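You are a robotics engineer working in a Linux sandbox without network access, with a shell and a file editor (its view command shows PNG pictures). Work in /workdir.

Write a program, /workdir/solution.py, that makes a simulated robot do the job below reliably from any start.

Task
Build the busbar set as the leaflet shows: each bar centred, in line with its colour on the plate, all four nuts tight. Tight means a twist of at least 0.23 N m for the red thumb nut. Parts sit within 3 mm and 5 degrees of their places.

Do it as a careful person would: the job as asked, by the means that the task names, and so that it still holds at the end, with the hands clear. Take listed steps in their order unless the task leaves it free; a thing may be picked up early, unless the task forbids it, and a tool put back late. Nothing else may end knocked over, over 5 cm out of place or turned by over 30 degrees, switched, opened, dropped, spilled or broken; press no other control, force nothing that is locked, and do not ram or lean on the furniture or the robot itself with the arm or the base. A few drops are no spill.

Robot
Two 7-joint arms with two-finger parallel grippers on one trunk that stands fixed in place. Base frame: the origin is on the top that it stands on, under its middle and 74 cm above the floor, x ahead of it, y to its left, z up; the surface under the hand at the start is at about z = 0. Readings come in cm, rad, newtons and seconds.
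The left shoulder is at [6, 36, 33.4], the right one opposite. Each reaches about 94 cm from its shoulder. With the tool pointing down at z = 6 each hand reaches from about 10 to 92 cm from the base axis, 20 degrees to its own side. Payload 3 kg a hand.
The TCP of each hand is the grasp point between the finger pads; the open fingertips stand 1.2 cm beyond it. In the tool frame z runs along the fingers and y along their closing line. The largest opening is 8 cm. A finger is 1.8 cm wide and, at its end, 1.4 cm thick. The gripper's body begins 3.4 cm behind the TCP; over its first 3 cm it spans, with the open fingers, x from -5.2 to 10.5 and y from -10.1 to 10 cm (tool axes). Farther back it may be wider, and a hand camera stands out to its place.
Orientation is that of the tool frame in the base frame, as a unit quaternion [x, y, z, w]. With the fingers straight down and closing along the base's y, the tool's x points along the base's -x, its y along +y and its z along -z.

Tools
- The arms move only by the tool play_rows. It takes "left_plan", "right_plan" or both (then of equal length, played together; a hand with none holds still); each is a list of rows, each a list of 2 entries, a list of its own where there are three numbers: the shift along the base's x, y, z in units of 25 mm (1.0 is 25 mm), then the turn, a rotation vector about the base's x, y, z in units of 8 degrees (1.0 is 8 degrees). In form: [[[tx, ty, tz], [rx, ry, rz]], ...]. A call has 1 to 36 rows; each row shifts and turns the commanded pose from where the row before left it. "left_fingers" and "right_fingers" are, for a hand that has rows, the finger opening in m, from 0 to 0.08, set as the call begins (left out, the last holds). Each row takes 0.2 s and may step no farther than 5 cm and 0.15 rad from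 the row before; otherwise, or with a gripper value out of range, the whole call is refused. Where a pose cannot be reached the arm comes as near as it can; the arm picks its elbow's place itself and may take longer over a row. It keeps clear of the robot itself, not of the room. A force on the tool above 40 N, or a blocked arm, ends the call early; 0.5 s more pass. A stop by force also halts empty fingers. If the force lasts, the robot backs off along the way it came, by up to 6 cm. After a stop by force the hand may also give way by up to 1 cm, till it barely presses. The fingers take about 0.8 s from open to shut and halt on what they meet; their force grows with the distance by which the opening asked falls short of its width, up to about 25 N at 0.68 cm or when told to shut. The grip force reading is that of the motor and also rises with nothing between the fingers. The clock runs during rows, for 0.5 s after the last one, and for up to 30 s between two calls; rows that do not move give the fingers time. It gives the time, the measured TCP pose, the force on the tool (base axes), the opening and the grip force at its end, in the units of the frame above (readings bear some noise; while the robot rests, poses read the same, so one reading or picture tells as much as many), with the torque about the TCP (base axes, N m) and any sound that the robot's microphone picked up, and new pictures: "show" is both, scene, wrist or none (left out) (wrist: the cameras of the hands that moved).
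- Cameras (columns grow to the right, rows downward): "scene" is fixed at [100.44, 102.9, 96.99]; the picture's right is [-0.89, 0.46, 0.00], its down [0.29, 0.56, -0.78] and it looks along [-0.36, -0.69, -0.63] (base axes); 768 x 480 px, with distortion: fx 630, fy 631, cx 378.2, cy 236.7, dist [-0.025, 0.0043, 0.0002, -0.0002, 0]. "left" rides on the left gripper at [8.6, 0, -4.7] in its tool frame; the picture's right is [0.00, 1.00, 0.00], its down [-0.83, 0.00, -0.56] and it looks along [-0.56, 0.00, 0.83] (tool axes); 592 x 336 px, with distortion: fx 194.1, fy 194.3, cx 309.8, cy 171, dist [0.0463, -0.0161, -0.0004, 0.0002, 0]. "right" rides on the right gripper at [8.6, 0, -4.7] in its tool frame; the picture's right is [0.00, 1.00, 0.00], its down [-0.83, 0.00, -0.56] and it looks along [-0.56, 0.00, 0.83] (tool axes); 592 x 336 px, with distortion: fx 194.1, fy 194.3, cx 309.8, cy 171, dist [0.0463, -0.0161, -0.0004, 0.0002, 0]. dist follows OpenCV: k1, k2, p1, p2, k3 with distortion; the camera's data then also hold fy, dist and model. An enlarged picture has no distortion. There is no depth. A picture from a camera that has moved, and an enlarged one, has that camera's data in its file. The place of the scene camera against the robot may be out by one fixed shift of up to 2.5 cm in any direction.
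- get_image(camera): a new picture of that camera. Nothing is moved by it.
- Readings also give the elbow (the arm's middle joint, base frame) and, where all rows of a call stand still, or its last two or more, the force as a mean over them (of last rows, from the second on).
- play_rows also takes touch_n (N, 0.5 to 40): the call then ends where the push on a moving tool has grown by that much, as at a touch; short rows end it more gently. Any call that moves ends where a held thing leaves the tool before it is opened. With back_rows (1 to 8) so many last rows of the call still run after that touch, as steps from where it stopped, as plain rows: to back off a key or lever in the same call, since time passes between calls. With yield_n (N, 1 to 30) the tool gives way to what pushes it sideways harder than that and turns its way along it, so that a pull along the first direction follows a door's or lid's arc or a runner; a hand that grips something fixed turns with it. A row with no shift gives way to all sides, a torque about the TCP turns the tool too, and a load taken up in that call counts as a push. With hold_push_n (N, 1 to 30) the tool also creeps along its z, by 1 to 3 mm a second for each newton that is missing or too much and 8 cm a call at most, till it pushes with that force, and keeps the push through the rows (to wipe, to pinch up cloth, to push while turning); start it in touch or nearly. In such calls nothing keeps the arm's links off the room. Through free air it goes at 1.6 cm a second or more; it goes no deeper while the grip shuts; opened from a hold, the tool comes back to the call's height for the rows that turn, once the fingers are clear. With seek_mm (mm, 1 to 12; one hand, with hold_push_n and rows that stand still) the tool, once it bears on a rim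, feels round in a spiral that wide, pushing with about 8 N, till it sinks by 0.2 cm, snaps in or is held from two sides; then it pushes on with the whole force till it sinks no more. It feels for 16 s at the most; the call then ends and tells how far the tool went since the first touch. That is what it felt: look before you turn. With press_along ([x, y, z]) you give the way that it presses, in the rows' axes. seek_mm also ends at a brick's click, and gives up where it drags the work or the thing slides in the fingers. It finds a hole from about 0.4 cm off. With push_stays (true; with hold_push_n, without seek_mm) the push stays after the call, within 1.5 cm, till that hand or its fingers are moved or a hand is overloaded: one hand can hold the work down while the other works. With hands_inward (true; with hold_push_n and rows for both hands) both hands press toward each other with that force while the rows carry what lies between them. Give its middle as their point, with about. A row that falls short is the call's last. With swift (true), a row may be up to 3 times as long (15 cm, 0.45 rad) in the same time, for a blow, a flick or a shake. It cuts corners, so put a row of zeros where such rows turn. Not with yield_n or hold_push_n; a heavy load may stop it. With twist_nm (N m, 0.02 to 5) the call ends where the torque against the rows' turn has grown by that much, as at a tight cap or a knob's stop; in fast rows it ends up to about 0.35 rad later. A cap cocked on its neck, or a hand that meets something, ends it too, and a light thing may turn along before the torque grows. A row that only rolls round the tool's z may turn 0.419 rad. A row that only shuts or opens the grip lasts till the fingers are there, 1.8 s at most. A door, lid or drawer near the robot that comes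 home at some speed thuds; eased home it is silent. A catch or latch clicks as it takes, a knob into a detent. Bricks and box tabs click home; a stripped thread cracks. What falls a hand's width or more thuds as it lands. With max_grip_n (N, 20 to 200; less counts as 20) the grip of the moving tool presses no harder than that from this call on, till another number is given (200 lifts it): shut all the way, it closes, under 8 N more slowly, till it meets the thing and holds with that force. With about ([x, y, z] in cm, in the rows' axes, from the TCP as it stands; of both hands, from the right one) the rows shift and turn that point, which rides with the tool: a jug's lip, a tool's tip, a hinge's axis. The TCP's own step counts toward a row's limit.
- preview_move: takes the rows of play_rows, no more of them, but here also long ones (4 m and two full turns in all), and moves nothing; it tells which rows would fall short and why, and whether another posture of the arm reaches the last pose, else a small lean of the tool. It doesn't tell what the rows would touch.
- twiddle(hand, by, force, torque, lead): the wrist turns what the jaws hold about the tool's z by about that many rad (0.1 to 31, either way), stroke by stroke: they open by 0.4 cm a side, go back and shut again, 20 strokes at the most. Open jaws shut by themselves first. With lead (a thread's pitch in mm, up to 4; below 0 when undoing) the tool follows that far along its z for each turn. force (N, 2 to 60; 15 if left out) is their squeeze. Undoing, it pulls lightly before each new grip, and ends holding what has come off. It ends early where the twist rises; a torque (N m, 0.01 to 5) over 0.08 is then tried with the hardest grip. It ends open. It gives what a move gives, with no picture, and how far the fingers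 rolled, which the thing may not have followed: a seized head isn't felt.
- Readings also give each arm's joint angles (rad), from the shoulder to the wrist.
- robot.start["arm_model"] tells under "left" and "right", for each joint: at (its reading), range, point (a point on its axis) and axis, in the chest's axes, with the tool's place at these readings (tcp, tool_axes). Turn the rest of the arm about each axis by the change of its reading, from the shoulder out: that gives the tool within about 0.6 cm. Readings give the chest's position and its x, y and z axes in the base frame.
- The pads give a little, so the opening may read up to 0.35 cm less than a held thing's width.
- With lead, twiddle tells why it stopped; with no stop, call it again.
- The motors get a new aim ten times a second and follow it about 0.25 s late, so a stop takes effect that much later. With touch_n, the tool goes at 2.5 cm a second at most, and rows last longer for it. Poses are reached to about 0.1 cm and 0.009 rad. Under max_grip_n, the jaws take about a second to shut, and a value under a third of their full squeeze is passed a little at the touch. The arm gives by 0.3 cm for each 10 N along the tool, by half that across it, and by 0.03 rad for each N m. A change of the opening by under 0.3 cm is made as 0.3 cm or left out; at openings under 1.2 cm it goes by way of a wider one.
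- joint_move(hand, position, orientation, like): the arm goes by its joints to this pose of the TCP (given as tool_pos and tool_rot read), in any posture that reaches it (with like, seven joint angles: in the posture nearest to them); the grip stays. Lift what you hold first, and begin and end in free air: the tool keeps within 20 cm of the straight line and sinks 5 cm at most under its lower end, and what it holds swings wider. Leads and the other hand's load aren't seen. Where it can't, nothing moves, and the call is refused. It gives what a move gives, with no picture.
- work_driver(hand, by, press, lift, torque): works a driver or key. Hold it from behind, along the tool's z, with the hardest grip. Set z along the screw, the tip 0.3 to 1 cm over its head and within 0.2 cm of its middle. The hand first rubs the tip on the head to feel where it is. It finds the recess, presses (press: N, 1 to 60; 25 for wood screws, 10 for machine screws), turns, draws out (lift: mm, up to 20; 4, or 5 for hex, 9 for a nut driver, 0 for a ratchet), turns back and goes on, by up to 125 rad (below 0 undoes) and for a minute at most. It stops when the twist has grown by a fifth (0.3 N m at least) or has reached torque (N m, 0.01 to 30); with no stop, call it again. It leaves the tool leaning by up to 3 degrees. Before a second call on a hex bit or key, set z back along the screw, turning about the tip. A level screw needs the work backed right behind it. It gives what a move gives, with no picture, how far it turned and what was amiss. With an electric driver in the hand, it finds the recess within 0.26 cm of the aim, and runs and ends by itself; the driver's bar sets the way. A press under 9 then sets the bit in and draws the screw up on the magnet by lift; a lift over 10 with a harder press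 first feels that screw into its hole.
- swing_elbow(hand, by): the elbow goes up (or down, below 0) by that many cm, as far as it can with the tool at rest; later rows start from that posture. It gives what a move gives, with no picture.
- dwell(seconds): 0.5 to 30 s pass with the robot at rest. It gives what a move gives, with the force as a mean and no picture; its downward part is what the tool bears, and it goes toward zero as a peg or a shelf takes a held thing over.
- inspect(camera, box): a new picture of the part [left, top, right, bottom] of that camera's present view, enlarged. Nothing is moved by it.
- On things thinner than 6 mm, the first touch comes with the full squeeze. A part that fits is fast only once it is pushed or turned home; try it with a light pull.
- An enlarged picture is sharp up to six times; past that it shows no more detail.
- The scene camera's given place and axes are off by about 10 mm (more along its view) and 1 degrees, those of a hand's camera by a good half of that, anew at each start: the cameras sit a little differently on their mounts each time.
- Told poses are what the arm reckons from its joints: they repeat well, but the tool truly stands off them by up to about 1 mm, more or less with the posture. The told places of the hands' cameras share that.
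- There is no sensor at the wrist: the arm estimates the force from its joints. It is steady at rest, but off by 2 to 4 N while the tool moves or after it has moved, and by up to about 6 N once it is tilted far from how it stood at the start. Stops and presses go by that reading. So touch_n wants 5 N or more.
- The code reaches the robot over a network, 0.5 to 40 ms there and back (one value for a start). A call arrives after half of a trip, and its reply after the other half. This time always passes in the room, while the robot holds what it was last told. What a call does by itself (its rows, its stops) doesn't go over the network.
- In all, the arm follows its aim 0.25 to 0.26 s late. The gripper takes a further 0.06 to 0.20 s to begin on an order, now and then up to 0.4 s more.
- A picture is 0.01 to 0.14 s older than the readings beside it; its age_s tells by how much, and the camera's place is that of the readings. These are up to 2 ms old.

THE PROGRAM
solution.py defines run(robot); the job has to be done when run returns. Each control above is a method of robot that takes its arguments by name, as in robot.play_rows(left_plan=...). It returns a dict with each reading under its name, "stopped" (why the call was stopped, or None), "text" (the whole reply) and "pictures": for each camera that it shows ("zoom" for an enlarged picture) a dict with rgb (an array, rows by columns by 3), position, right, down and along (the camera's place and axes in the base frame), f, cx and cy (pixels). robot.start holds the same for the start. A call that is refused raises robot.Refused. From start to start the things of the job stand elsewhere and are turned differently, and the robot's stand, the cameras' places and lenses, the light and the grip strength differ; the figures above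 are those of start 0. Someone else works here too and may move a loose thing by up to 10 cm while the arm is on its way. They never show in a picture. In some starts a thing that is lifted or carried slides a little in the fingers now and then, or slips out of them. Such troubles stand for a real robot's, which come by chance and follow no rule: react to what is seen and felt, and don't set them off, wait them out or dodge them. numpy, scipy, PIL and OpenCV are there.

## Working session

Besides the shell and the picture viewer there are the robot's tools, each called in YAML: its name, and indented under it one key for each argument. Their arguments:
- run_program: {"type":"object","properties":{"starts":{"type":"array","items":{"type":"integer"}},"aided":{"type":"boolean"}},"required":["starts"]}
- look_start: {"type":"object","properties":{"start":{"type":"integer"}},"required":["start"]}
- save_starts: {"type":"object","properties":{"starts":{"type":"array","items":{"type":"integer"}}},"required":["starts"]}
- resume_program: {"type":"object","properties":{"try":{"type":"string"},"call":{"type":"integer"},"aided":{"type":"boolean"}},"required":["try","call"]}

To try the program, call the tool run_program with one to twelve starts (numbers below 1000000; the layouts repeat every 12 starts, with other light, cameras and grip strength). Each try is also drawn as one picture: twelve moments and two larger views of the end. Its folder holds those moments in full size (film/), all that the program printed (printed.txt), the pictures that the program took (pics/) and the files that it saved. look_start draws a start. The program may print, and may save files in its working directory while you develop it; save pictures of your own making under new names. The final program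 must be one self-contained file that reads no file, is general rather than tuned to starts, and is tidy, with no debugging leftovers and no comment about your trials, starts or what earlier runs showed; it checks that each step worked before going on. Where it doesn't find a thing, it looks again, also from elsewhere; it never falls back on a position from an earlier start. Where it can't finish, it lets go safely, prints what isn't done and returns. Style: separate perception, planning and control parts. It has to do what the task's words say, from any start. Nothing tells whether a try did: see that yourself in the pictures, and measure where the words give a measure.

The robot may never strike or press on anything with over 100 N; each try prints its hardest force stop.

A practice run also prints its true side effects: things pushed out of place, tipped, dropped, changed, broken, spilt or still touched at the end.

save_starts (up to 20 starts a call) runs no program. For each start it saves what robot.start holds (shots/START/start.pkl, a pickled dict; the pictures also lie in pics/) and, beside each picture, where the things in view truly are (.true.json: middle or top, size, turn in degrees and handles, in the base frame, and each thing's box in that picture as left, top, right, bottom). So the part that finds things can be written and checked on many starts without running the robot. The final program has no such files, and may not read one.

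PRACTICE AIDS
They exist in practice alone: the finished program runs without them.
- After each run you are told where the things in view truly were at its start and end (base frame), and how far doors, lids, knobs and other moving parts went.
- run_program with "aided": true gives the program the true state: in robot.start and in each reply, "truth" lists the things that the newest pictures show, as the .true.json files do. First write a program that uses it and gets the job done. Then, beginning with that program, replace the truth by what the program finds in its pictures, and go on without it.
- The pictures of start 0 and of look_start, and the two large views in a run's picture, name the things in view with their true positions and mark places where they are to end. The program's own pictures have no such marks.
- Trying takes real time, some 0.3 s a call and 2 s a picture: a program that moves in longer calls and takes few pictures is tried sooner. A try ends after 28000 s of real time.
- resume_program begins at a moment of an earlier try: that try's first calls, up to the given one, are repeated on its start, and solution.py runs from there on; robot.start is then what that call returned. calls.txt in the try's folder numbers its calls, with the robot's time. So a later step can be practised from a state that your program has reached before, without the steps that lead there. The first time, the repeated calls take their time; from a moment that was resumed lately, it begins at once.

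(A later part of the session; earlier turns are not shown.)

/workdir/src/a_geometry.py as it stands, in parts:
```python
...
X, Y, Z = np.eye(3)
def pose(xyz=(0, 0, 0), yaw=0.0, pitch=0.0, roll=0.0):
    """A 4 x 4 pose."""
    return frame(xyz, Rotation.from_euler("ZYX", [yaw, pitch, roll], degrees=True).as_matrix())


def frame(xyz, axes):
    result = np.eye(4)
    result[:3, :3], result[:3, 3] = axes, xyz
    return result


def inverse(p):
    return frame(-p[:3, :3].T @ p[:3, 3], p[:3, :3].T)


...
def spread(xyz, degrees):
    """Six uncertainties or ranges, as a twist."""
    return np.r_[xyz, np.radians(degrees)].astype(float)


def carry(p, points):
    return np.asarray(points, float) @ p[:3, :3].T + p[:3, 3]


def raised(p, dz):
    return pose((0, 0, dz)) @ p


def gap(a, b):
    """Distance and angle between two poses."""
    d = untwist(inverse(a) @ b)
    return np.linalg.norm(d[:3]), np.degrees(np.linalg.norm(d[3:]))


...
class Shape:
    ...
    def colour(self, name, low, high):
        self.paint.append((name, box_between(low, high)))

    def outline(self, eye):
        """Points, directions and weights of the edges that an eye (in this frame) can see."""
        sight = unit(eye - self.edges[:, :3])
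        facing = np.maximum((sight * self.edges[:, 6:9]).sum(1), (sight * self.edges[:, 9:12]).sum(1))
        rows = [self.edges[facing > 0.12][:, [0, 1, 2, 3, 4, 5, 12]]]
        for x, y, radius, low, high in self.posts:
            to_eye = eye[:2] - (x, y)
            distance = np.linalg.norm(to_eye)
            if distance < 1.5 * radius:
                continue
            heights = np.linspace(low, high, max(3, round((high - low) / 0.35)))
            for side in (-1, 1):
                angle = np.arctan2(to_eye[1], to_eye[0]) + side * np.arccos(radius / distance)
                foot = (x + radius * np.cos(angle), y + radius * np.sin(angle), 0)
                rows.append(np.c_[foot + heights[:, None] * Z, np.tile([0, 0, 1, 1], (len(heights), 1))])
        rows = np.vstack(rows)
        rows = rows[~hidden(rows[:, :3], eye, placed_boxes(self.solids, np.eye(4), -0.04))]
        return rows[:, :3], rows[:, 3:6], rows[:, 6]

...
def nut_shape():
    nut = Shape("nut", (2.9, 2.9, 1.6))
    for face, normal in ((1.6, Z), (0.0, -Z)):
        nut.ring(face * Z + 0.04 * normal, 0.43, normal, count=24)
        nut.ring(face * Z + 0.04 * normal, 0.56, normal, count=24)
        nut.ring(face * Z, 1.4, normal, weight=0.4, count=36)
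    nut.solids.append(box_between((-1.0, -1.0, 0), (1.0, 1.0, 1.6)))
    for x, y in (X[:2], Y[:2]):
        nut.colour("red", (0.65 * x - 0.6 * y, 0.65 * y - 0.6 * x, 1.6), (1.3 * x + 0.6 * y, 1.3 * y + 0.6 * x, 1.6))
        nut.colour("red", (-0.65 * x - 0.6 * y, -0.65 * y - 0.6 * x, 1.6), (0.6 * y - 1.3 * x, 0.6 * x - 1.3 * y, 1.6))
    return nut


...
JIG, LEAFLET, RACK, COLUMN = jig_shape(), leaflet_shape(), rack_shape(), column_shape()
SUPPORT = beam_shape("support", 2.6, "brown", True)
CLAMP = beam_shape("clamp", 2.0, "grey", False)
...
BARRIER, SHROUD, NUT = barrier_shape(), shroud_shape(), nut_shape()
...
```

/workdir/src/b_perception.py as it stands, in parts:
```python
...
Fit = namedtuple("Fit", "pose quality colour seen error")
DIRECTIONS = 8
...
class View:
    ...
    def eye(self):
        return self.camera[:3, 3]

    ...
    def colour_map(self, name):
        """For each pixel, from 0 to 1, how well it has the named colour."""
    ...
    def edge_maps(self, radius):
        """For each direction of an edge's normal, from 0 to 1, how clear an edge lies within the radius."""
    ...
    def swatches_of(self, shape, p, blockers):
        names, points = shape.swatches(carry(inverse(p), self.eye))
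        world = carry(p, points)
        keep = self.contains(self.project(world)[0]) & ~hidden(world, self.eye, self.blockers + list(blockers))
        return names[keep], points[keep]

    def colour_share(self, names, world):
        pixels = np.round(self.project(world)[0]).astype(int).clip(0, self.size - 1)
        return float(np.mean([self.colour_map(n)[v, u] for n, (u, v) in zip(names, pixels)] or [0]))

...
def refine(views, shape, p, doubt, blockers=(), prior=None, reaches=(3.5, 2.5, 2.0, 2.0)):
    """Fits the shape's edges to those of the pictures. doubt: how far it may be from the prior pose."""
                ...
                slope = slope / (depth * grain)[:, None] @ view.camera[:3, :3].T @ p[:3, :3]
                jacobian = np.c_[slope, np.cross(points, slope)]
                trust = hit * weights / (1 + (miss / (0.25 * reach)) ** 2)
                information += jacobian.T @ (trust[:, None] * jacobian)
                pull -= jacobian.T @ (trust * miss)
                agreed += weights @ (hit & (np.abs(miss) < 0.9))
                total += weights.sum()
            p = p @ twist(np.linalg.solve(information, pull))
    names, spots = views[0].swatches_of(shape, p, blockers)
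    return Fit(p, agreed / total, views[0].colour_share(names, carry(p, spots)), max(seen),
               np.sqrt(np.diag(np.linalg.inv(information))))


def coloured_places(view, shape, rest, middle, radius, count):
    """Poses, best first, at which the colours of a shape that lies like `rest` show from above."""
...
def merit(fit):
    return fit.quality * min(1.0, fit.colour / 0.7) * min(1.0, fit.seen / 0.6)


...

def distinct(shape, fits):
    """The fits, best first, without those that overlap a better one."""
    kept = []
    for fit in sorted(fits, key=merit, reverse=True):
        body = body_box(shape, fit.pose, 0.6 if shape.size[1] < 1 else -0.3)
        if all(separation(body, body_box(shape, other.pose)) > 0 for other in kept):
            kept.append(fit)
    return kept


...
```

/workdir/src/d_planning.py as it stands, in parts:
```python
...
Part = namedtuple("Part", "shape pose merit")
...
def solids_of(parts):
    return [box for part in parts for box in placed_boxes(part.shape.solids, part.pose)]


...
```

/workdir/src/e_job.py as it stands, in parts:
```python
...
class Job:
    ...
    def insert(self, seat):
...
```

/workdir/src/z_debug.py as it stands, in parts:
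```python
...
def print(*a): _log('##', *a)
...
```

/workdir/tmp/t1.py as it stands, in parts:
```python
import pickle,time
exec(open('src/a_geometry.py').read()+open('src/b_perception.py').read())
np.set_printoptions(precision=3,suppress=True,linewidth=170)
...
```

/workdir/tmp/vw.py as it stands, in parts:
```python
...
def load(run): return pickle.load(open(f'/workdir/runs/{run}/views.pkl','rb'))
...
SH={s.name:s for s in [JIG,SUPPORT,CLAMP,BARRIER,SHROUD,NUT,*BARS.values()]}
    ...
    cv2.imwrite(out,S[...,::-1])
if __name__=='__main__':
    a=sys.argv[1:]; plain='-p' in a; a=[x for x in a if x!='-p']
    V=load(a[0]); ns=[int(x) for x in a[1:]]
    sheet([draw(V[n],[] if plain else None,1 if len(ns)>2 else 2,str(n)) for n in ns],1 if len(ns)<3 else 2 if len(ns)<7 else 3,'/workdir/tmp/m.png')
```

run_program:
  starts: [11,21,12,10,13,8]
  aided: true

```text
start 11: the program ran to its end; ended at 374 s after 233 calls; force stops 0; side effects: none; picture: runs/033_start11/film.png
truly, at the start (base frame, cm): brown support middle [67.4, 1.9, 1.3], turned -171.0 degrees; grey clamp middle [42.7, 25.8, 1.0], turned -179.0 degrees; brown support middle [61.5, 1.5, 1.3], turned -172.0 degrees; grey clamp middle [30.5, 28.1, 1.0], turned 155.0 degrees; red busbar middle [53.4, -34.7, 1.8], turned 97.0 degrees; yellow busbar middle [61.8, -33.6, 1.8], turned 97.0 degrees; blue busbar middle [49.3, -35.2, 1.8], turned 97.0 degrees; black busbar middle [57.6, -34.1, 1.8], turned 97.0 degrees; phase barrier middle [45.1, -35.8, 3.1], turned 97.0 degrees; phase barrier middle [41.0, -36.3, 3.1], turned 97.0 degrees; phase barrier middle [36.8, -36.8, 3.1], turned 97.0 degrees; clear shroud middle [57.3, 31.2, 1.2], turned 97.0 degrees; red thumb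 nut middle [66.3, -19.7, 0.8], turned 61.0 degrees; red thumb nut middle [66.7, -13.1, 0.8], turned 75.0 degrees; red thumb nut middle [65.5, 16.2, 0.8], turned 95.0 degrees; red thumb nut middle [60.3, 16.3, 0.8], turned 88.0 degrees
truly, at the end (base frame, cm): 
## end
 real 330

start 21: the program ran to its end; ended at 379 s after 239 calls; force stops 0; side effects: none; picture: runs/033_start21/film.png
truly, at the start (base frame, cm): brown support middle [65.5, -10.9, 1.3], turned 175.0 degrees; grey clamp middle [47.0, 19.0, 1.0], turned 177.0 degrees; brown support middle [59.7, -11.2, 1.3], turned 174.0 degrees; grey clamp middle [36.0, 23.1, 1.0], turned 176.0 degrees; red busbar middle [43.1, -44.6, 1.8], turned 63.0 degrees; yellow busbar middle [50.6, -48.5, 1.8], turned 63.0 degrees; blue busbar middle [39.4, -42.7, 1.8], turned 63.0 degrees; black busbar middle [46.8, -46.6, 1.8], turned 63.0 degrees; phase barrier middle [35.7, -40.8, 3.1], turned 63.0 degrees; phase barrier middle [31.9, -38.8, 3.1], turned 63.0 degrees; phase barrier middle [28.2, -36.9, 3.1], turned 63.0 degrees; clear shroud middle [62.0, 23.3, 1.2], turned 86.0 degrees; red thumb nut middle [54.5, -28.8, 0.8], turned 56.0 degrees; red thumb nut middle [57.6, -23.5, 0.8], turned 91.0 degrees; red thumb nut middle [65.2, 5.9, 0.8], turned 80.0 degrees; red thumb nut middle [59.7, 1.9, 0.8], turned 83.0 degrees
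truly, at the end (base frame, cm): brown support middle [41.8, -16.3, 2.6], turned 84.0 degrees; grey clamp middle [48.0, 18.5, 1.4], turned 135.0 degrees; brown support middle [52.0, -11.8, 3.1], turned 3.0 degrees; grey clamp middle [39.2, 12.8, 1.8], turned 149.0 degrees; red busbar middle [39.6, -11.6, 4.6], turned 81.0 degrees; yellow busbar middle [50.6, -48.5, 1.8], turned 63.0 degrees; blue busbar middle [39.4, -42.7, 1.8], turned 63.0 degrees; black busbar middle [46.8, -46.6, 1.8], turned 63.0 degrees; phase barrier middle [35.7, -40.8, 3.1], turned 63.0 degrees; phase barrier middle [31.6, -38.9, 3.1], turned 63.0 degrees; phase barrier middle [28.2, -36.9, 3.1], turned 63.0 degrees; clear shroud middle [60.2, 20.0, 2.6], turned 85.0 degrees; red thumb nut middle [49.5, -6.0, 2.8], turned 126.0 degrees; red thumb nut middle [55.9, -22.9, 0.8], turned 94.0 degrees; red thumb nut middle [65.2, 5.9, 0.8], turned 80.0 degrees; red thumb nut middle [55.8, -1.3, 1.3], turned 38.0 degrees
## end
 real 345

start 12: the program ran to its end; ended at 381 s after 226 calls; force stops 0; side effects: none; picture: runs/033_start12/film.png
truly, at the start (base frame, cm): brown support middle [66.0, 6.5, 1.3], turned -172.0 degrees; grey clamp middle [36.9, 29.3, 1.0], turned -170.0 degrees; brown support middle [60.3, 7.3, 1.3], turned -173.0 degrees; grey clamp middle [27.7, 34.9, 1.0], turned 180.0 degrees; red busbar middle [61.7, -29.3, 1.8], turned 107.0 degrees; yellow busbar middle [69.7, -26.8, 1.8], turned 107.0 degrees; blue busbar middle [57.7, -30.6, 1.8], turned 107.0 degrees; black busbar middle [65.7, -28.1, 1.8], turned 107.0 degrees; phase barrier middle [53.7, -31.8, 3.1], turned 107.0 degrees; phase barrier middle [49.7, -33.1, 3.1], turned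 107.0 degrees; phase barrier middle [45.7, -34.3, 3.1], turned 107.0 degrees; clear shroud middle [50.9, 35.0, 1.2], turned 87.0 degrees; red thumb nut middle [66.2, -6.5, 0.8], turned 95.0 degrees; red thumb nut middle [60.6, -5.4, 0.8], turned 100.0 degrees; red thumb nut middle [63.3, 19.8, 0.8], turned 95.0 degrees; red thumb nut middle [55.2, 20.4, 0.8], turned 100.0 degrees
truly, at the end (base frame, cm): 
## end
 real 353

start 10: the program ran to its end; ended at 399 s after 255 calls; force stops 0; side effects: none; picture: runs/033_start10/film.png
truly, at the start (base frame, cm): brown support middle [63.3, -10.6, 1.3], turned 169.0 degrees; grey clamp middle [48.0, 25.7, 1.0], turned 168.0 degrees; brown support middle [57.4, -9.4, 1.3], turned 169.0 degrees; grey clamp middle [37.9, 23.7, 1.0], turned 172.0 degrees; red busbar middle [40.6, -41.1, 1.8], turned 66.0 degrees; yellow busbar middle [48.3, -44.6, 1.8], turned 66.0 degrees; blue busbar middle [36.8, -39.4, 1.8], turned 66.0 degrees; black busbar middle [44.4, -42.9, 1.8], turned 66.0 degrees; phase barrier middle [33.0, -37.6, 3.1], turned 66.0 degrees; phase barrier middle [29.1, -35.9, 3.1], turned 66.0 degrees; phase barrier middle [25.3, -34.1, 3.1], turned 66.0 degrees; clear shroud middle [60.1, 18.6, 1.2], turned 79.0 degrees; red thumb nut middle [58.8, -26.3, 0.8], turned 77.0 degrees; red thumb nut middle [54.4, -23.9, 0.8], turned 82.0 degrees; red thumb nut middle [65.3, 2.4, 0.8], turned 87.0 degrees; red thumb nut middle [58.3, 3.1, 0.8], turned 79.0 degrees
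truly, at the end (base frame, cm): brown support middle [43.1, 0.4, 2.6], turned -99.0 degrees; grey clamp middle [45.6, 12.5, 1.7], turned 169.0 degrees; brown support middle [40.6, -16.5, 2.6], turned 82.0 degrees; grey clamp middle [41.1, -9.9, 2.3], turned 95.0 degrees; red busbar middle [40.5, -39.9, 2.6], turned 66.0 degrees; yellow busbar middle [48.2, -44.6, 1.8], turned 66.0 degrees; blue busbar middle [36.8, -39.4, 1.8], turned 65.0 degrees; black busbar middle [44.4, -42.9, 1.8], turned 66.0 degrees; phase barrier middle [31.0, -38.2, 1.8], turned 68.0 degrees; phase barrier middle [29.1, -36.0, 3.1], turned 66.0 degrees; phase barrier middle [25.3, -34.1, 3.1], turned 66.0 degrees; clear shroud middle [60.2, 18.6, 1.2], turned 79.0 degrees; red thumb nut middle [58.8, -26.3, 0.8], turned 77.0 degrees; red thumb nut middle [33.2, -15.3, 8.2], turned 133.0 degrees; red thumb nut middle [65.5, 2.6, 0.8], turned 94.0 degrees; red thumb nut middle [65.3, -0.6, 0.8], turned 68.0 degrees
## end
 real 364

start 13: the program ran to its end; ended at 490 s after 299 calls; force stops 0; side effects: none; picture: runs/033_start13/film.png
truly, at the start (base frame, cm): brown support middle [65.3, -9.1, 1.3], turned 169.0 degrees; grey clamp middle [47.0, 26.7, 1.0], turned 179.0 degrees; brown support middle [59.5, -8.6, 1.3], turned 176.0 degrees; grey clamp middle [36.4, 27.0, 1.0], turned 165.0 degrees; red busbar middle [47.3, -44.9, 1.8], turned 94.0 degrees; yellow busbar middle [55.6, -44.3, 1.8], turned 94.0 degrees; blue busbar middle [43.1, -45.2, 1.8], turned 94.0 degrees; black busbar middle [51.4, -44.6, 1.8], turned 94.0 degrees; phase barrier middle [38.9, -45.5, 3.1], turned 94.0 degrees; phase barrier middle [34.7, -45.8, 3.1], turned 94.0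 degrees; phase barrier middle [30.5, -46.1, 3.1], turned 94.0 degrees; clear shroud middle [60.5, 20.7, 1.2], turned 81.0 degrees; red thumb nut middle [64.5, -25.0, 0.8], turned 97.0 degrees; red thumb nut middle [58.7, -22.4, 0.8], turned 86.0 degrees; red thumb nut middle [67.8, 6.1, 0.8], turned 81.0 degrees; red thumb nut middle [61.6, 3.8, 0.8], turned 82.0 degrees
truly, at the end (base frame, cm): brown support middle [45.2, 1.2, 2.6], turned -94.0 degrees; grey clamp middle [44.6, 17.0, 1.0], turned -147.0 degrees; brown support middle [43.8, -15.8, 2.6], turned 86.0 degrees; grey clamp middle [44.1, -11.4, 6.0], turned 85.0 degrees; red busbar middle [39.4, -7.0, 4.1], turned 85.0 degrees; yellow busbar middle [42.8, -7.2, 4.1], turned 86.0 degrees; blue busbar middle [46.2, -7.5, 4.1], turned 85.0 degrees; black busbar middle [50.1, -18.4, 4.9], turned 87.0 degrees; phase barrier middle [38.9, -45.5, 3.1], turned 94.0 degrees; phase barrier middle [33.6, -40.7, 1.8], turned 98.0 degrees; phase barrier middle [25.9, -45.5, 0.6], turned 93.0 degrees; clear shroud middle [57.9, 16.2, 2.4], turned 83.0 degrees; red thumb nut middle [63.3, -20.1, 1.5], turned -112.0 degrees; red thumb nut middle [58.8, -22.3, 0.8], turned 86.0 degrees; red thumb nut middle [67.8, 6.1, 0.8], turned 81.0 degrees; red thumb nut middle [61.7, 3.9, 1.0], turned 83.0 degrees
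## end
 real 467

start 8: the program ran to its end; ended at 437 s after 265 calls; force stops 0; side effects: none; picture: runs/033_start8/film.png
truly, at the start (base frame, cm): brown support middle [65.1, -8.8, 1.3], turned 176.0 degrees; grey clamp middle [47.6, 29.2, 1.0], turned 164.0 degrees; brown support middle [60.2, -7.1, 1.3], turned 174.0 degrees; grey clamp middle [39.7, 27.5, 1.0], turned 168.0 degrees; red busbar middle [55.3, -43.1, 1.8], turned 89.0 degrees; yellow busbar middle [63.7, -43.3, 1.8], turned 89.0 degrees; blue busbar middle [51.1, -43.0, 1.8], turned 89.0 degrees; black busbar middle [59.5, -43.2, 1.8], turned 89.0 degrees; phase barrier middle [46.9, -42.9, 3.1], turned 89.0 degrees; phase barrier middle [42.7, -42.8, 3.1], turned 89.0 degrees; phase barrier middle [38.5, -42.7, 3.1], turned 89.0 degrees; clear shroud middle [61.9, 23.3, 1.2], turned 85.0 degrees; red thumb nut middle [63.6, -24.5, 0.8], turned 109.0 degrees; red thumb nut middle [59.0, -20.7, 0.8], turned 85.0 degrees; red thumb nut middle [67.1, 5.1, 0.8], turned 64.0 degrees; red thumb nut middle [61.0, 5.4, 0.8], turned 84.0 degrees
truly, at the end (base frame, cm): brown support middle [44.6, -14.2, 2.6], turned 85.0 degrees; grey clamp middle [45.5, 20.0, 1.0], turned -159.0 degrees; brown support middle [46.1, 2.7, 2.6], turned -95.0 degrees; grey clamp middle [44.0, -7.2, 6.1], turned -112.0 degrees; red busbar middle [40.3, -5.3, 4.1], turned 85.0 degrees; yellow busbar middle [43.6, -5.5, 4.1], turned 85.0 degrees; blue busbar middle [47.1, -5.8, 4.1], turned 85.0 degrees; black busbar middle [56.5, -33.3, 2.2], turned 92.0 degrees; phase barrier middle [44.1, -22.5, 1.3], turned 76.0 degrees; phase barrier middle [42.7, -42.8, 3.1], turned 89.0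 degrees; phase barrier middle [39.2, -33.6, 1.2], turned 92.0 degrees; clear shroud middle [61.9, 23.3, 1.2], turned 85.0 degrees; red thumb nut middle [63.6, -24.5, 0.8], turned 109.0 degrees; red thumb nut middle [44.9, -14.7, 5.3], turned 111.0 degrees; red thumb nut middle [67.1, 5.1, 0.8], turned 64.0 degrees; red thumb nut middle [63.2, 19.0, 1.9], turned -52.0 degrees
## end
 real 424
```

```bash
cd /workdir
python3 - <<'E'
import pickle,glob
for d in sorted(glob.glob('runs/033_*')):
    out=[]
    for i,c in enumerate(pickle.load(open(d+'/cases.pkl','rb'))):
        key=c['shape'].replace(' bar',' busbar')
        t=[x for x in c['truth'] if x not in c['before'] and key in x[0]]
        out.append(f"{i}{c['shape'].split()[-1][:4]} "+','.join(f"({x[1][0]:.0f},{x[1][1]:.0f},{x[1][2]})t{x[3]}" for x in t[:2]))
    print(d[14:],' '.join(out))
E
sed -n 1,25p tmp/vw.py | cut -c1-200
```

```text
10 0bar (40,-40,2.6)t0 1bar (37,-39,1.8)t0 2barr (31,-38,1.8)t90,(29,-36,3.1)t3 3barr (31,-38,1.8)t90,(29,-36,3.1)t0 4clam (41,-10,2.3)t0 5clam (46,12,1.7)t90 6nut (66,3,0.8)t0,(65,-1,0.8)t0 7nut (33,-15,8.2)t0
11 0supp (61,0,3.9)t0 1bar (54,-35,1.8)t0 2barr (42,-26,3.2)t9 3clam (44,12,2.3)t0 4clam  5shro  6nut  7nut  8nut 
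12 0bar (38,2,4.1)t0 1bar (44,2,4.2)t90 2barr (40,3,4.0)t0 3barr (47,-19,2.7)t4 4clam (51,2,3.6)t163 5clam (26,34,1.4)t90 6nut (54,19,0.8)t0 7nut 
13 0bar (50,-19,4.7)t17 1barr (34,-41,1.8)t90 2barr (26,-46,0.6)t101 3clam (44,-11,6.0)t8 4clam (46,17,1.2)t9 5shro (58,16,2.4)t5 6nut (63,-20,1.5)t90,(59,-22,0.8)t0
21 0supp (42,-16,2.6)t0 1supp (52,-12,3.1)t90 2bar (40,-12,4.6)t5 3barr (32,-39,3.1)t7 4clam (48,19,1.0)t0,(39,13,1.8)t5 5clam (48,19,1.4)t90 6shro (60,20,2.6)t7 7nut (56,-1,1.3)t158 8nut (54,-29,0.8)t0 9nut (56,-23,0.8)t0 10nut (50,-6,2.8)t90
8 0bar (56,-33,2.2)t5 1barr (44,-22,4.2)t18 2barr (41,-34,3.3)t9 3clam (44,-7,6.1)t0 4clam (46,20,1.0)t0 5shro (62,23,1.2)t0 6nut (63,19,1.9)t90 7nut (45,-15,5.3)t150
"""dev helpers: load views.pkl of a run, rebuild View objects, draw overlays"""
import sys,pickle,cv2,numpy as np,glob,os
sys.path.insert(0,'/workdir')
src=''.join(open(f'/workdir/src/{f}.py').read() for f in ['a_geometry','b_perception','c_control','d_planning'] if os.path.exists(f'/workdir/src/{f}.py'))
exec(compile(src,'lib','exec'),globals())
np.set_printoptions(precision=2,suppress=True,linewidth=200)
def load(run): return pickle.load(open(f'/workdir/runs/{run}/views.pkl','rb'))
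def rgb(d): return cv2.imdecode(d['jpg'],1)
def view(d,mount=None):
    p=dict(d); p['rgb']=rgb(d); v=View(p,d['mount'] if mount is None else mount,d['balance'])
    if 'tool' in d: v.blockers=placed_boxes(finger_boxes(d['opening']),d['tool'],0.1)
    return v
def P(p): return f"({p[0,3]:.2f},{p[1,3]:.2f},{p[2,3]:.2f}|" + ",".join(f"{a:.2f}" for a in Rotation.from_matrix(p[:3,:3]).as_euler('ZYX',degrees=True)) + ")"
def F(f): return f"{P(f.pose)} q{f.quality:.2f} c{f.colour:.2f} s{f.seen:.2f} e{f.error[:3]}"
SH={s.name:s for s in [JIG,SUPPORT,CLAMP,BARRIER,SHROUD,NUT,*BARS.values()]}
def draw(d,fits=None,scale=1,label=''):
    v=view(d); im=cv2.resize(rgb(d),None,fx=scale,fy=scale,interpolation=cv2.INTER_CUBIC)
    for f in (d['fits'] if fits is None else fits):
        s=SH.get(f['shape'])
        if s is None: continue
        pts=v.edges_of(s,f['pose'],[Box(*b) for b in f.get('blockers',[])])[0]
        col=(0,255,0) if f.get('q',1)>.7 else (255,255,0) if f.get('q',1)>.5 else (255,0,255)
        for u in (v.project(carry(f['pose'],pts))[0]+.5)*scale-.5: cv2.circle(im,tuple(int(x*8) for x in u),6,col,-1,cv2.LINE_AA,3)
    cv2.putText(im,label,(4,16),0,.55,(255,255,255),2); cv2.putText(im,label,(4,16),0,.55,(0,0,0),1)
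    return im
```

```bash
cd /workdir && cp -r src src_v2 && python3 - <<'E'
s=open('src/a_geometry.py').read()
a=s.index('    for x, y in (X[:2], Y[:2]):'); b=s.index('    return nut')
s=s[:a]+'''    for out, across in ((X, Y), (-X, Y), (Y, X), (-Y, X)):
        nut.colour("red", 0.65 * out - 0.6 * across, 1.3 * out + 0.6 * across + 1.6 * Z)
'''+s[b:]
s=s.replace('''    def outline(self, eye):''','''    def rolled(self, angle):
        """A roll about the long axis through the part's middle."""
        middle = pose(self.size[2] / 2 * Z)
        return middle @ pose(roll=angle) @ inverse(middle)

    def outline(self, eye):''')
open('src/a_geometry.py','w').write(s)
s=open('src/b_perception.py').read()
s=s.replace('''def distinct(shape, fits):''','''def pose_scores(views, shape, poses, blur):
    """How well the pictures' edges and colours bear out each of many poses."""
    edges = shape.edges[::len(shape.edges) // 110 + 1]
    grid = np.array(list(itertools.product(np.linspace(-0.9, 0.9, 12 // len(shape.paint)), (-0.7, 0.7), (-0.7, 0.7))))
    scores = np.zeros(len(poses))
    for view in views:
        local = (inverse(view.camera) @ poses).astype(np.float32)
        axes, origin = local[:, :3, :3].transpose(0, 2, 1), local[:, None, :3, 3]

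        def read(maps, layer, points):
            pixels = np.round(view.centre + view.focal * points[..., :2] / np.maximum(points[..., 2:], 1)).astype(int)
            inside = pixels.clip(0, view.size - 1)
            return np.where((inside == pixels).all(-1), maps[layer, inside[..., 1], inside[..., 0]], 0.25)

        points, along = edges[:, :3] @ axes + origin, edges[:, 3:6] @ axes
        slope = along[..., :2] * points[..., 2:] - points[..., :2] * along[..., 2:]
        layer = np.round(np.arctan2(slope[..., 0], -slope[..., 1]) / np.pi * DIRECTIONS).astype(int) % DIRECTIONS
        facing = np.minimum(*[(edges[:, k:k + 3] @ axes * points).sum(-1) for k in (6, 9)]) < 0
        weights = edges[:, 12] * facing + 1e-3
        scores += (read(view.edge_maps(blur), layer, points) * weights).sum(1) / weights.sum(1)
        scores += 0.6 * np.mean([read(view.colour_map(name)[None], 0, carry(box.pose, grid * box.half) @ axes + origin)
                                 for name, box in shape.paint], axis=(0, 2))
    return scores


def locate_fallen(views, shape, middle, radius, blockers, taken):
    """Fits, best first, of the parts of this shape within the radius, however they lie.

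    taken: the poses of such parts that are known and to be left out.
    """
    centre = pose(shape.size[2] / 2 * Z)
    guesses = []
    for view, roll in itertools.product(views, (0,) if shape is SHROUD else (0, 90)):
        for p in coloured_places(view, shape, raised(shape.rolled(roll), 1.5), middle, radius, 6):
            ray = (p @ centre)[:3, 3] - view.eye
            line = np.array([frame(view.eye + ray * (height - view.eye[2]) / ray[2], (pose(yaw=yaw) @ p)[:3, :3])
                             for height in np.arange(0.3, 9, 0.5)
                             for yaw in (range(0, 180, 20) if shape is NUT else (0,))])
            guesses.append(line[pose_scores(views, shape, line @ inverse(centre), 3).argmax()])
    chance = np.random.default_rng(0)
    for count, tries, scale, blur in [(36, 80, 1.0, 3)] * 3 + [(16, 100, 0.5, 2)] * 4 + [(10, 100, 0.2, 1)] * 4:
        doubt = scale * spread((0.3 + shape.size[0] / 25, 0.4, 0.4), (22, *[60 / shape.size[0]] * 2))
        ranked = []
        for p in guesses[:count]:
            steps = chance.normal(size=(tries, 6)) * doubt * (chance.random((tries, 6)) < 0.6)
            moves = np.tile(np.eye(4), (tries + 1, 1, 1))
            moves[1:, :3, 3], moves[1:, :3, :3] = steps[:, :3], Rotation.from_rotvec(steps[:, 3:]).as_matrix()
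            scores = pose_scores(views, shape, p @ moves @ inverse(centre), blur)
            ranked.append((scores.max(), p @ moves[scores.argmax()]))
        guesses = []
        for _, p in sorted(ranked, key=lambda entry: -entry[0]):
            if sum(gap(p, other)[0] < 1 for other in guesses + 3 * [known @ centre for known in taken]) < 3:
                guesses.append(p)
    return distinct(shape, [fit_any_way(views, shape, p @ inverse(centre), blockers) for p in guesses])


def fit_any_way(views, shape, p, blockers):
    """Fits a part near the pose p, and tells which of its sides is up."""
    rolls = {SUPPORT: (0, 90, 180, 270), CLAMP: (0, 90, 180, 270)}.get(shape, (0,))
    return max([refine(views, shape, p @ shape.rolled(roll), spread([0.5] * 3, [8] * 3), blockers) for roll in rolls],
               key=lambda fit: fit.quality)


def distinct(shape, fits):''')
s=s.replace('''    names, spots = views[0].swatches_of(shape, p, blockers)
    return Fit(p, agreed / total, views[0].colour_share(names, carry(p, spots)), max(seen),
               np.sqrt(np.diag(np.linalg.inv(information))))''','''    colour = max(view.colour_share(names, carry(p, spots))
                 for view in views for names, spots in [view.swatches_of(shape, p, blockers)])
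    return Fit(p, agreed / total, colour, max(seen), np.sqrt(np.diag(np.linalg.inv(information))))''')
open('src/b_perception.py','w').write(s)
E
cat > tmp/fall.py <<'E'
import sys,time; sys.path.insert(0,'/workdir/tmp')
from vw import *
from multiprocessing import Pool
cv2.setNumThreads(1)
ALL={**SH,'leaflet':LEAFLET,'rack':RACK}
def one(a):
    run,i=a; c=pickle.load(open(f'/workdir/runs/{run}/cases.pkl','rb'))[i]; D=load(run); sh=SH[c['shape']]
    key=c['shape'].replace(' bar',' busbar'); T=[x for x in c['truth'] if key in x[0]]
    known=[Part(ALL[n],p,1) for n,p in c['known']]
    taken=[k.pose for k in known if k.shape is sh and k.pose[2,3]>1.0]
    T=[x for x in T if all(np.linalg.norm(carry(p,sh.size[2]/2*Z)-x[1])>.5 for p in taken)]
    t=min([x for x in T if x not in c['before']] or T,key=lambda x:np.linalg.norm(x[1][:2]-c['at'][:2,3])-(x[3]>20)*20,default=None)
    t0=time.time(); V=[view(D[n]) for n in c['views']]
    fits=locate_fallen(V,sh,c['at'][:2,3],22,solids_of([k for k in known if k.shape is not sh or k.pose[2,3]>1]),taken)
    def err(f,x): return np.linalg.norm(carry(f.pose,sh.size[2]/2*Z)-x[1])
    if t is None: return f"{run[9:]}/{i} {sh.name} none; best {[round(merit(f),2) for f in fits[:2]]}",False
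    f=min(fits,key=lambda f:err(f,t),default=None)
    if f is None: return f"{run[9:]}/{i} {sh.name} t{t[3]} nofit",False
    tilt=np.degrees(np.arccos(f.pose[2,2])); dt=abs(tilt-t[3]) if sh in (SUPPORT,CLAMP,SHROUD) else min(abs(tilt-t[3]),abs(180-tilt-t[3]))
    false=max([merit(g) for g in fits if min(err(g,x) for x in T)>.6]+[0])
    ok=err(f,t)<.3 and dt<6 and merit(f)>.6 and false<.55
    pickle.dump([dict(shape=sh.name,pose=g.pose,q=merit(g)) for g in fits[:3]],open(f'/workdir/tmp/fit_{run}_{i}.pkl','wb'))
    return f"{run[9:]}/{i} {sh.name} t{t[3]} err{err(f,t):.2f} dt{dt:.0f} q{f.quality:.2f} c{f.colour:.2f} s{f.seen:.2f} false{false:.2f} {time.time()-t0:.0f}s",ok
if __name__=='__main__':
    J=[(d.split('/')[-1],i) for d in sorted(glob.glob('/workdir/runs/033_*')) for i in range(len(pickle.load(open(d+'/cases.pkl','rb'))))]
    R=Pool(os.cpu_count()).map(one,J,1)
    for r,ok in R:
        if not ok: print(r)
    print(sum(ok for _,ok in R),len(R),R[0][0])
E
nproc; OMP_NUM_THREADS=1 OPENBLAS_NUM_THREADS=1 timeout 570 python3 tmp/fall.py
```

```text
2
10/0 red bar t0 err0.07 dt1 q0.94 c1.00 s1.00 false0.70 4s
10/1 blue bar t0 err0.08 dt1 q0.97 c0.99 s1.00 false0.68 4s
10/2 barrier t90 err1.64 dt54 q0.47 c1.00 s0.73 false0.47 2s
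10/4 clamp t0 err10.84 dt26 q0.56 c1.00 s0.77 false0.71 3s
10/5 clamp t90 err0.08 dt0 q0.95 c0.93 s1.00 false0.60 3s
10/7 nut t0 err5.15 dt82 q0.81 c1.00 s0.10 false0.64 2s
11/1 red bar t0 err0.09 dt0 q0.96 c0.93 s0.88 false0.84 4s
11/3 clamp t0 err14.16 dt109 q0.52 c0.89 s0.82 false0.62 3s
11/4 clamp none; best [np.float64(0.81), np.float64(0.36)]
11/5 shroud none; best [np.float64(0.95)]
11/6 nut none; best [np.float64(0.67), np.float64(0.55)]
11/7 nut none; best [np.float64(0.77), np.float64(0.71)]
11/8 nut none; best [np.float64(0.61), np.float64(0.6)]
12/1 blue bar t90 err0.06 dt2 q0.90 c0.95 s1.00 false0.58 4s
12/4 clamp t163 err19.02 dt80 q0.85 c1.00 s0.55 false0.78 3s
12/5 clamp t90 err0.11 dt1 q0.87 c0.97 s1.00 false0.74 4s
12/6 nut t0 err0.22 dt7 q0.50 c1.00 s1.00 false0.11 2s
12/7 nut none; best [np.float64(0.64), np.float64(0.55)]
13/0 black bar t17 err1.39 dt0 q0.57 c0.91 s0.97 false0.57 4s
13/3 clamp t8 err0.05 dt0 q0.91 c1.00 s1.00 false0.56 3s
13/4 clamp t9 err0.06 dt0 q0.93 c1.00 s1.00 false0.73 3s
13/6 nut t90 err0.27 dt8 q0.56 c1.00 s1.00 false0.54 2s
21/4 clamp t5 err0.08 dt0 q0.93 c1.00 s1.00 false0.62 3s
21/5 clamp t90 err0.07 dt0 q0.75 c0.97 s1.00 false0.71 3s
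21/7 nut t158 err0.22 dt9 q0.71 c0.98 s1.00 false0.82 2s
21/8 nut t0 err0.21 dt4 q0.57 c1.00 s1.00 false0.70 2s
21/9 nut t0 err0.21 dt1 q0.56 c0.86 s1.00 false0.58 2s
21/10 nut t90 err0.30 dt3 q0.66 c1.00 s0.98 false0.67 2s
8/3 clamp t0 err0.04 dt1 q0.92 c1.00 s1.00 false0.72 3s
8/4 clamp t0 err0.08 dt180 q0.94 c1.00 s1.00 false0.61 3s
8/6 nut t90 err14.47 dt85 q0.59 c1.00 s1.00 false0.11 2s
8/7 nut t150 err0.20 dt12 q0.64 c0.88 s1.00 false0.16 2s
19 51 10/0 red bar t0 err0.07 dt1 q0.94 c1.00 s1.00 false0.70 4s
```

```bash
cd /workdir && ls && wc -l src/*.py
```

```text
build.py
devlib.py
exp.py
exp_drop.py
geo.py
mont.py
pics
runs
shots
showlog.py
solution.py
src
src_v1
src_v2
start0
tmp
  355 src/a_geometry.py
  408 src/b_perception.py
  210 src/c_control.py
  144 src/d_planning.py
  367 src/e_job.py
   93 src/z_debug.py
 1577 total
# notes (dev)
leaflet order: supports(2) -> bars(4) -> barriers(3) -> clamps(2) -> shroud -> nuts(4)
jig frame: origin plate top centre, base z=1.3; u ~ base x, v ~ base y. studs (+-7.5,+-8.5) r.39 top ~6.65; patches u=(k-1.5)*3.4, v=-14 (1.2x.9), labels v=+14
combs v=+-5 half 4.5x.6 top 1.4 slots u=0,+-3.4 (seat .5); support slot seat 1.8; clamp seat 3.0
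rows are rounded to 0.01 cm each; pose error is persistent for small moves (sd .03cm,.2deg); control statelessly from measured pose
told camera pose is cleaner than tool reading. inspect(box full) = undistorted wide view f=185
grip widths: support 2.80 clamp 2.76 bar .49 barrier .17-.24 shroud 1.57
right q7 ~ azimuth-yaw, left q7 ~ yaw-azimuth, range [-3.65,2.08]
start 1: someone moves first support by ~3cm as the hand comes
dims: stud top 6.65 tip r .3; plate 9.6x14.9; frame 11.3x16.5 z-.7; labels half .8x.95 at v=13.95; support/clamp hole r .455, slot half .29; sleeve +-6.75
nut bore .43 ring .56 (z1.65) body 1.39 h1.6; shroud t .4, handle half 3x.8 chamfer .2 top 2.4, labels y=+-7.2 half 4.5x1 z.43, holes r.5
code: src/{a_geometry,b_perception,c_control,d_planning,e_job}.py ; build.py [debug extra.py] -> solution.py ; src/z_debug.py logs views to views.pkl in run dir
leaflet: leans 29.5 deg, ~41.5 wide, foot >=4.8 from rear studs (hand clears at nut height by ~1); clamps near it in layouts 4,6,8 -> grip at x=-5.3. tmp/leaf.pkl has per-layout plane; tmp/vw.py RUN n n.. draws views to tmp/m.png
```

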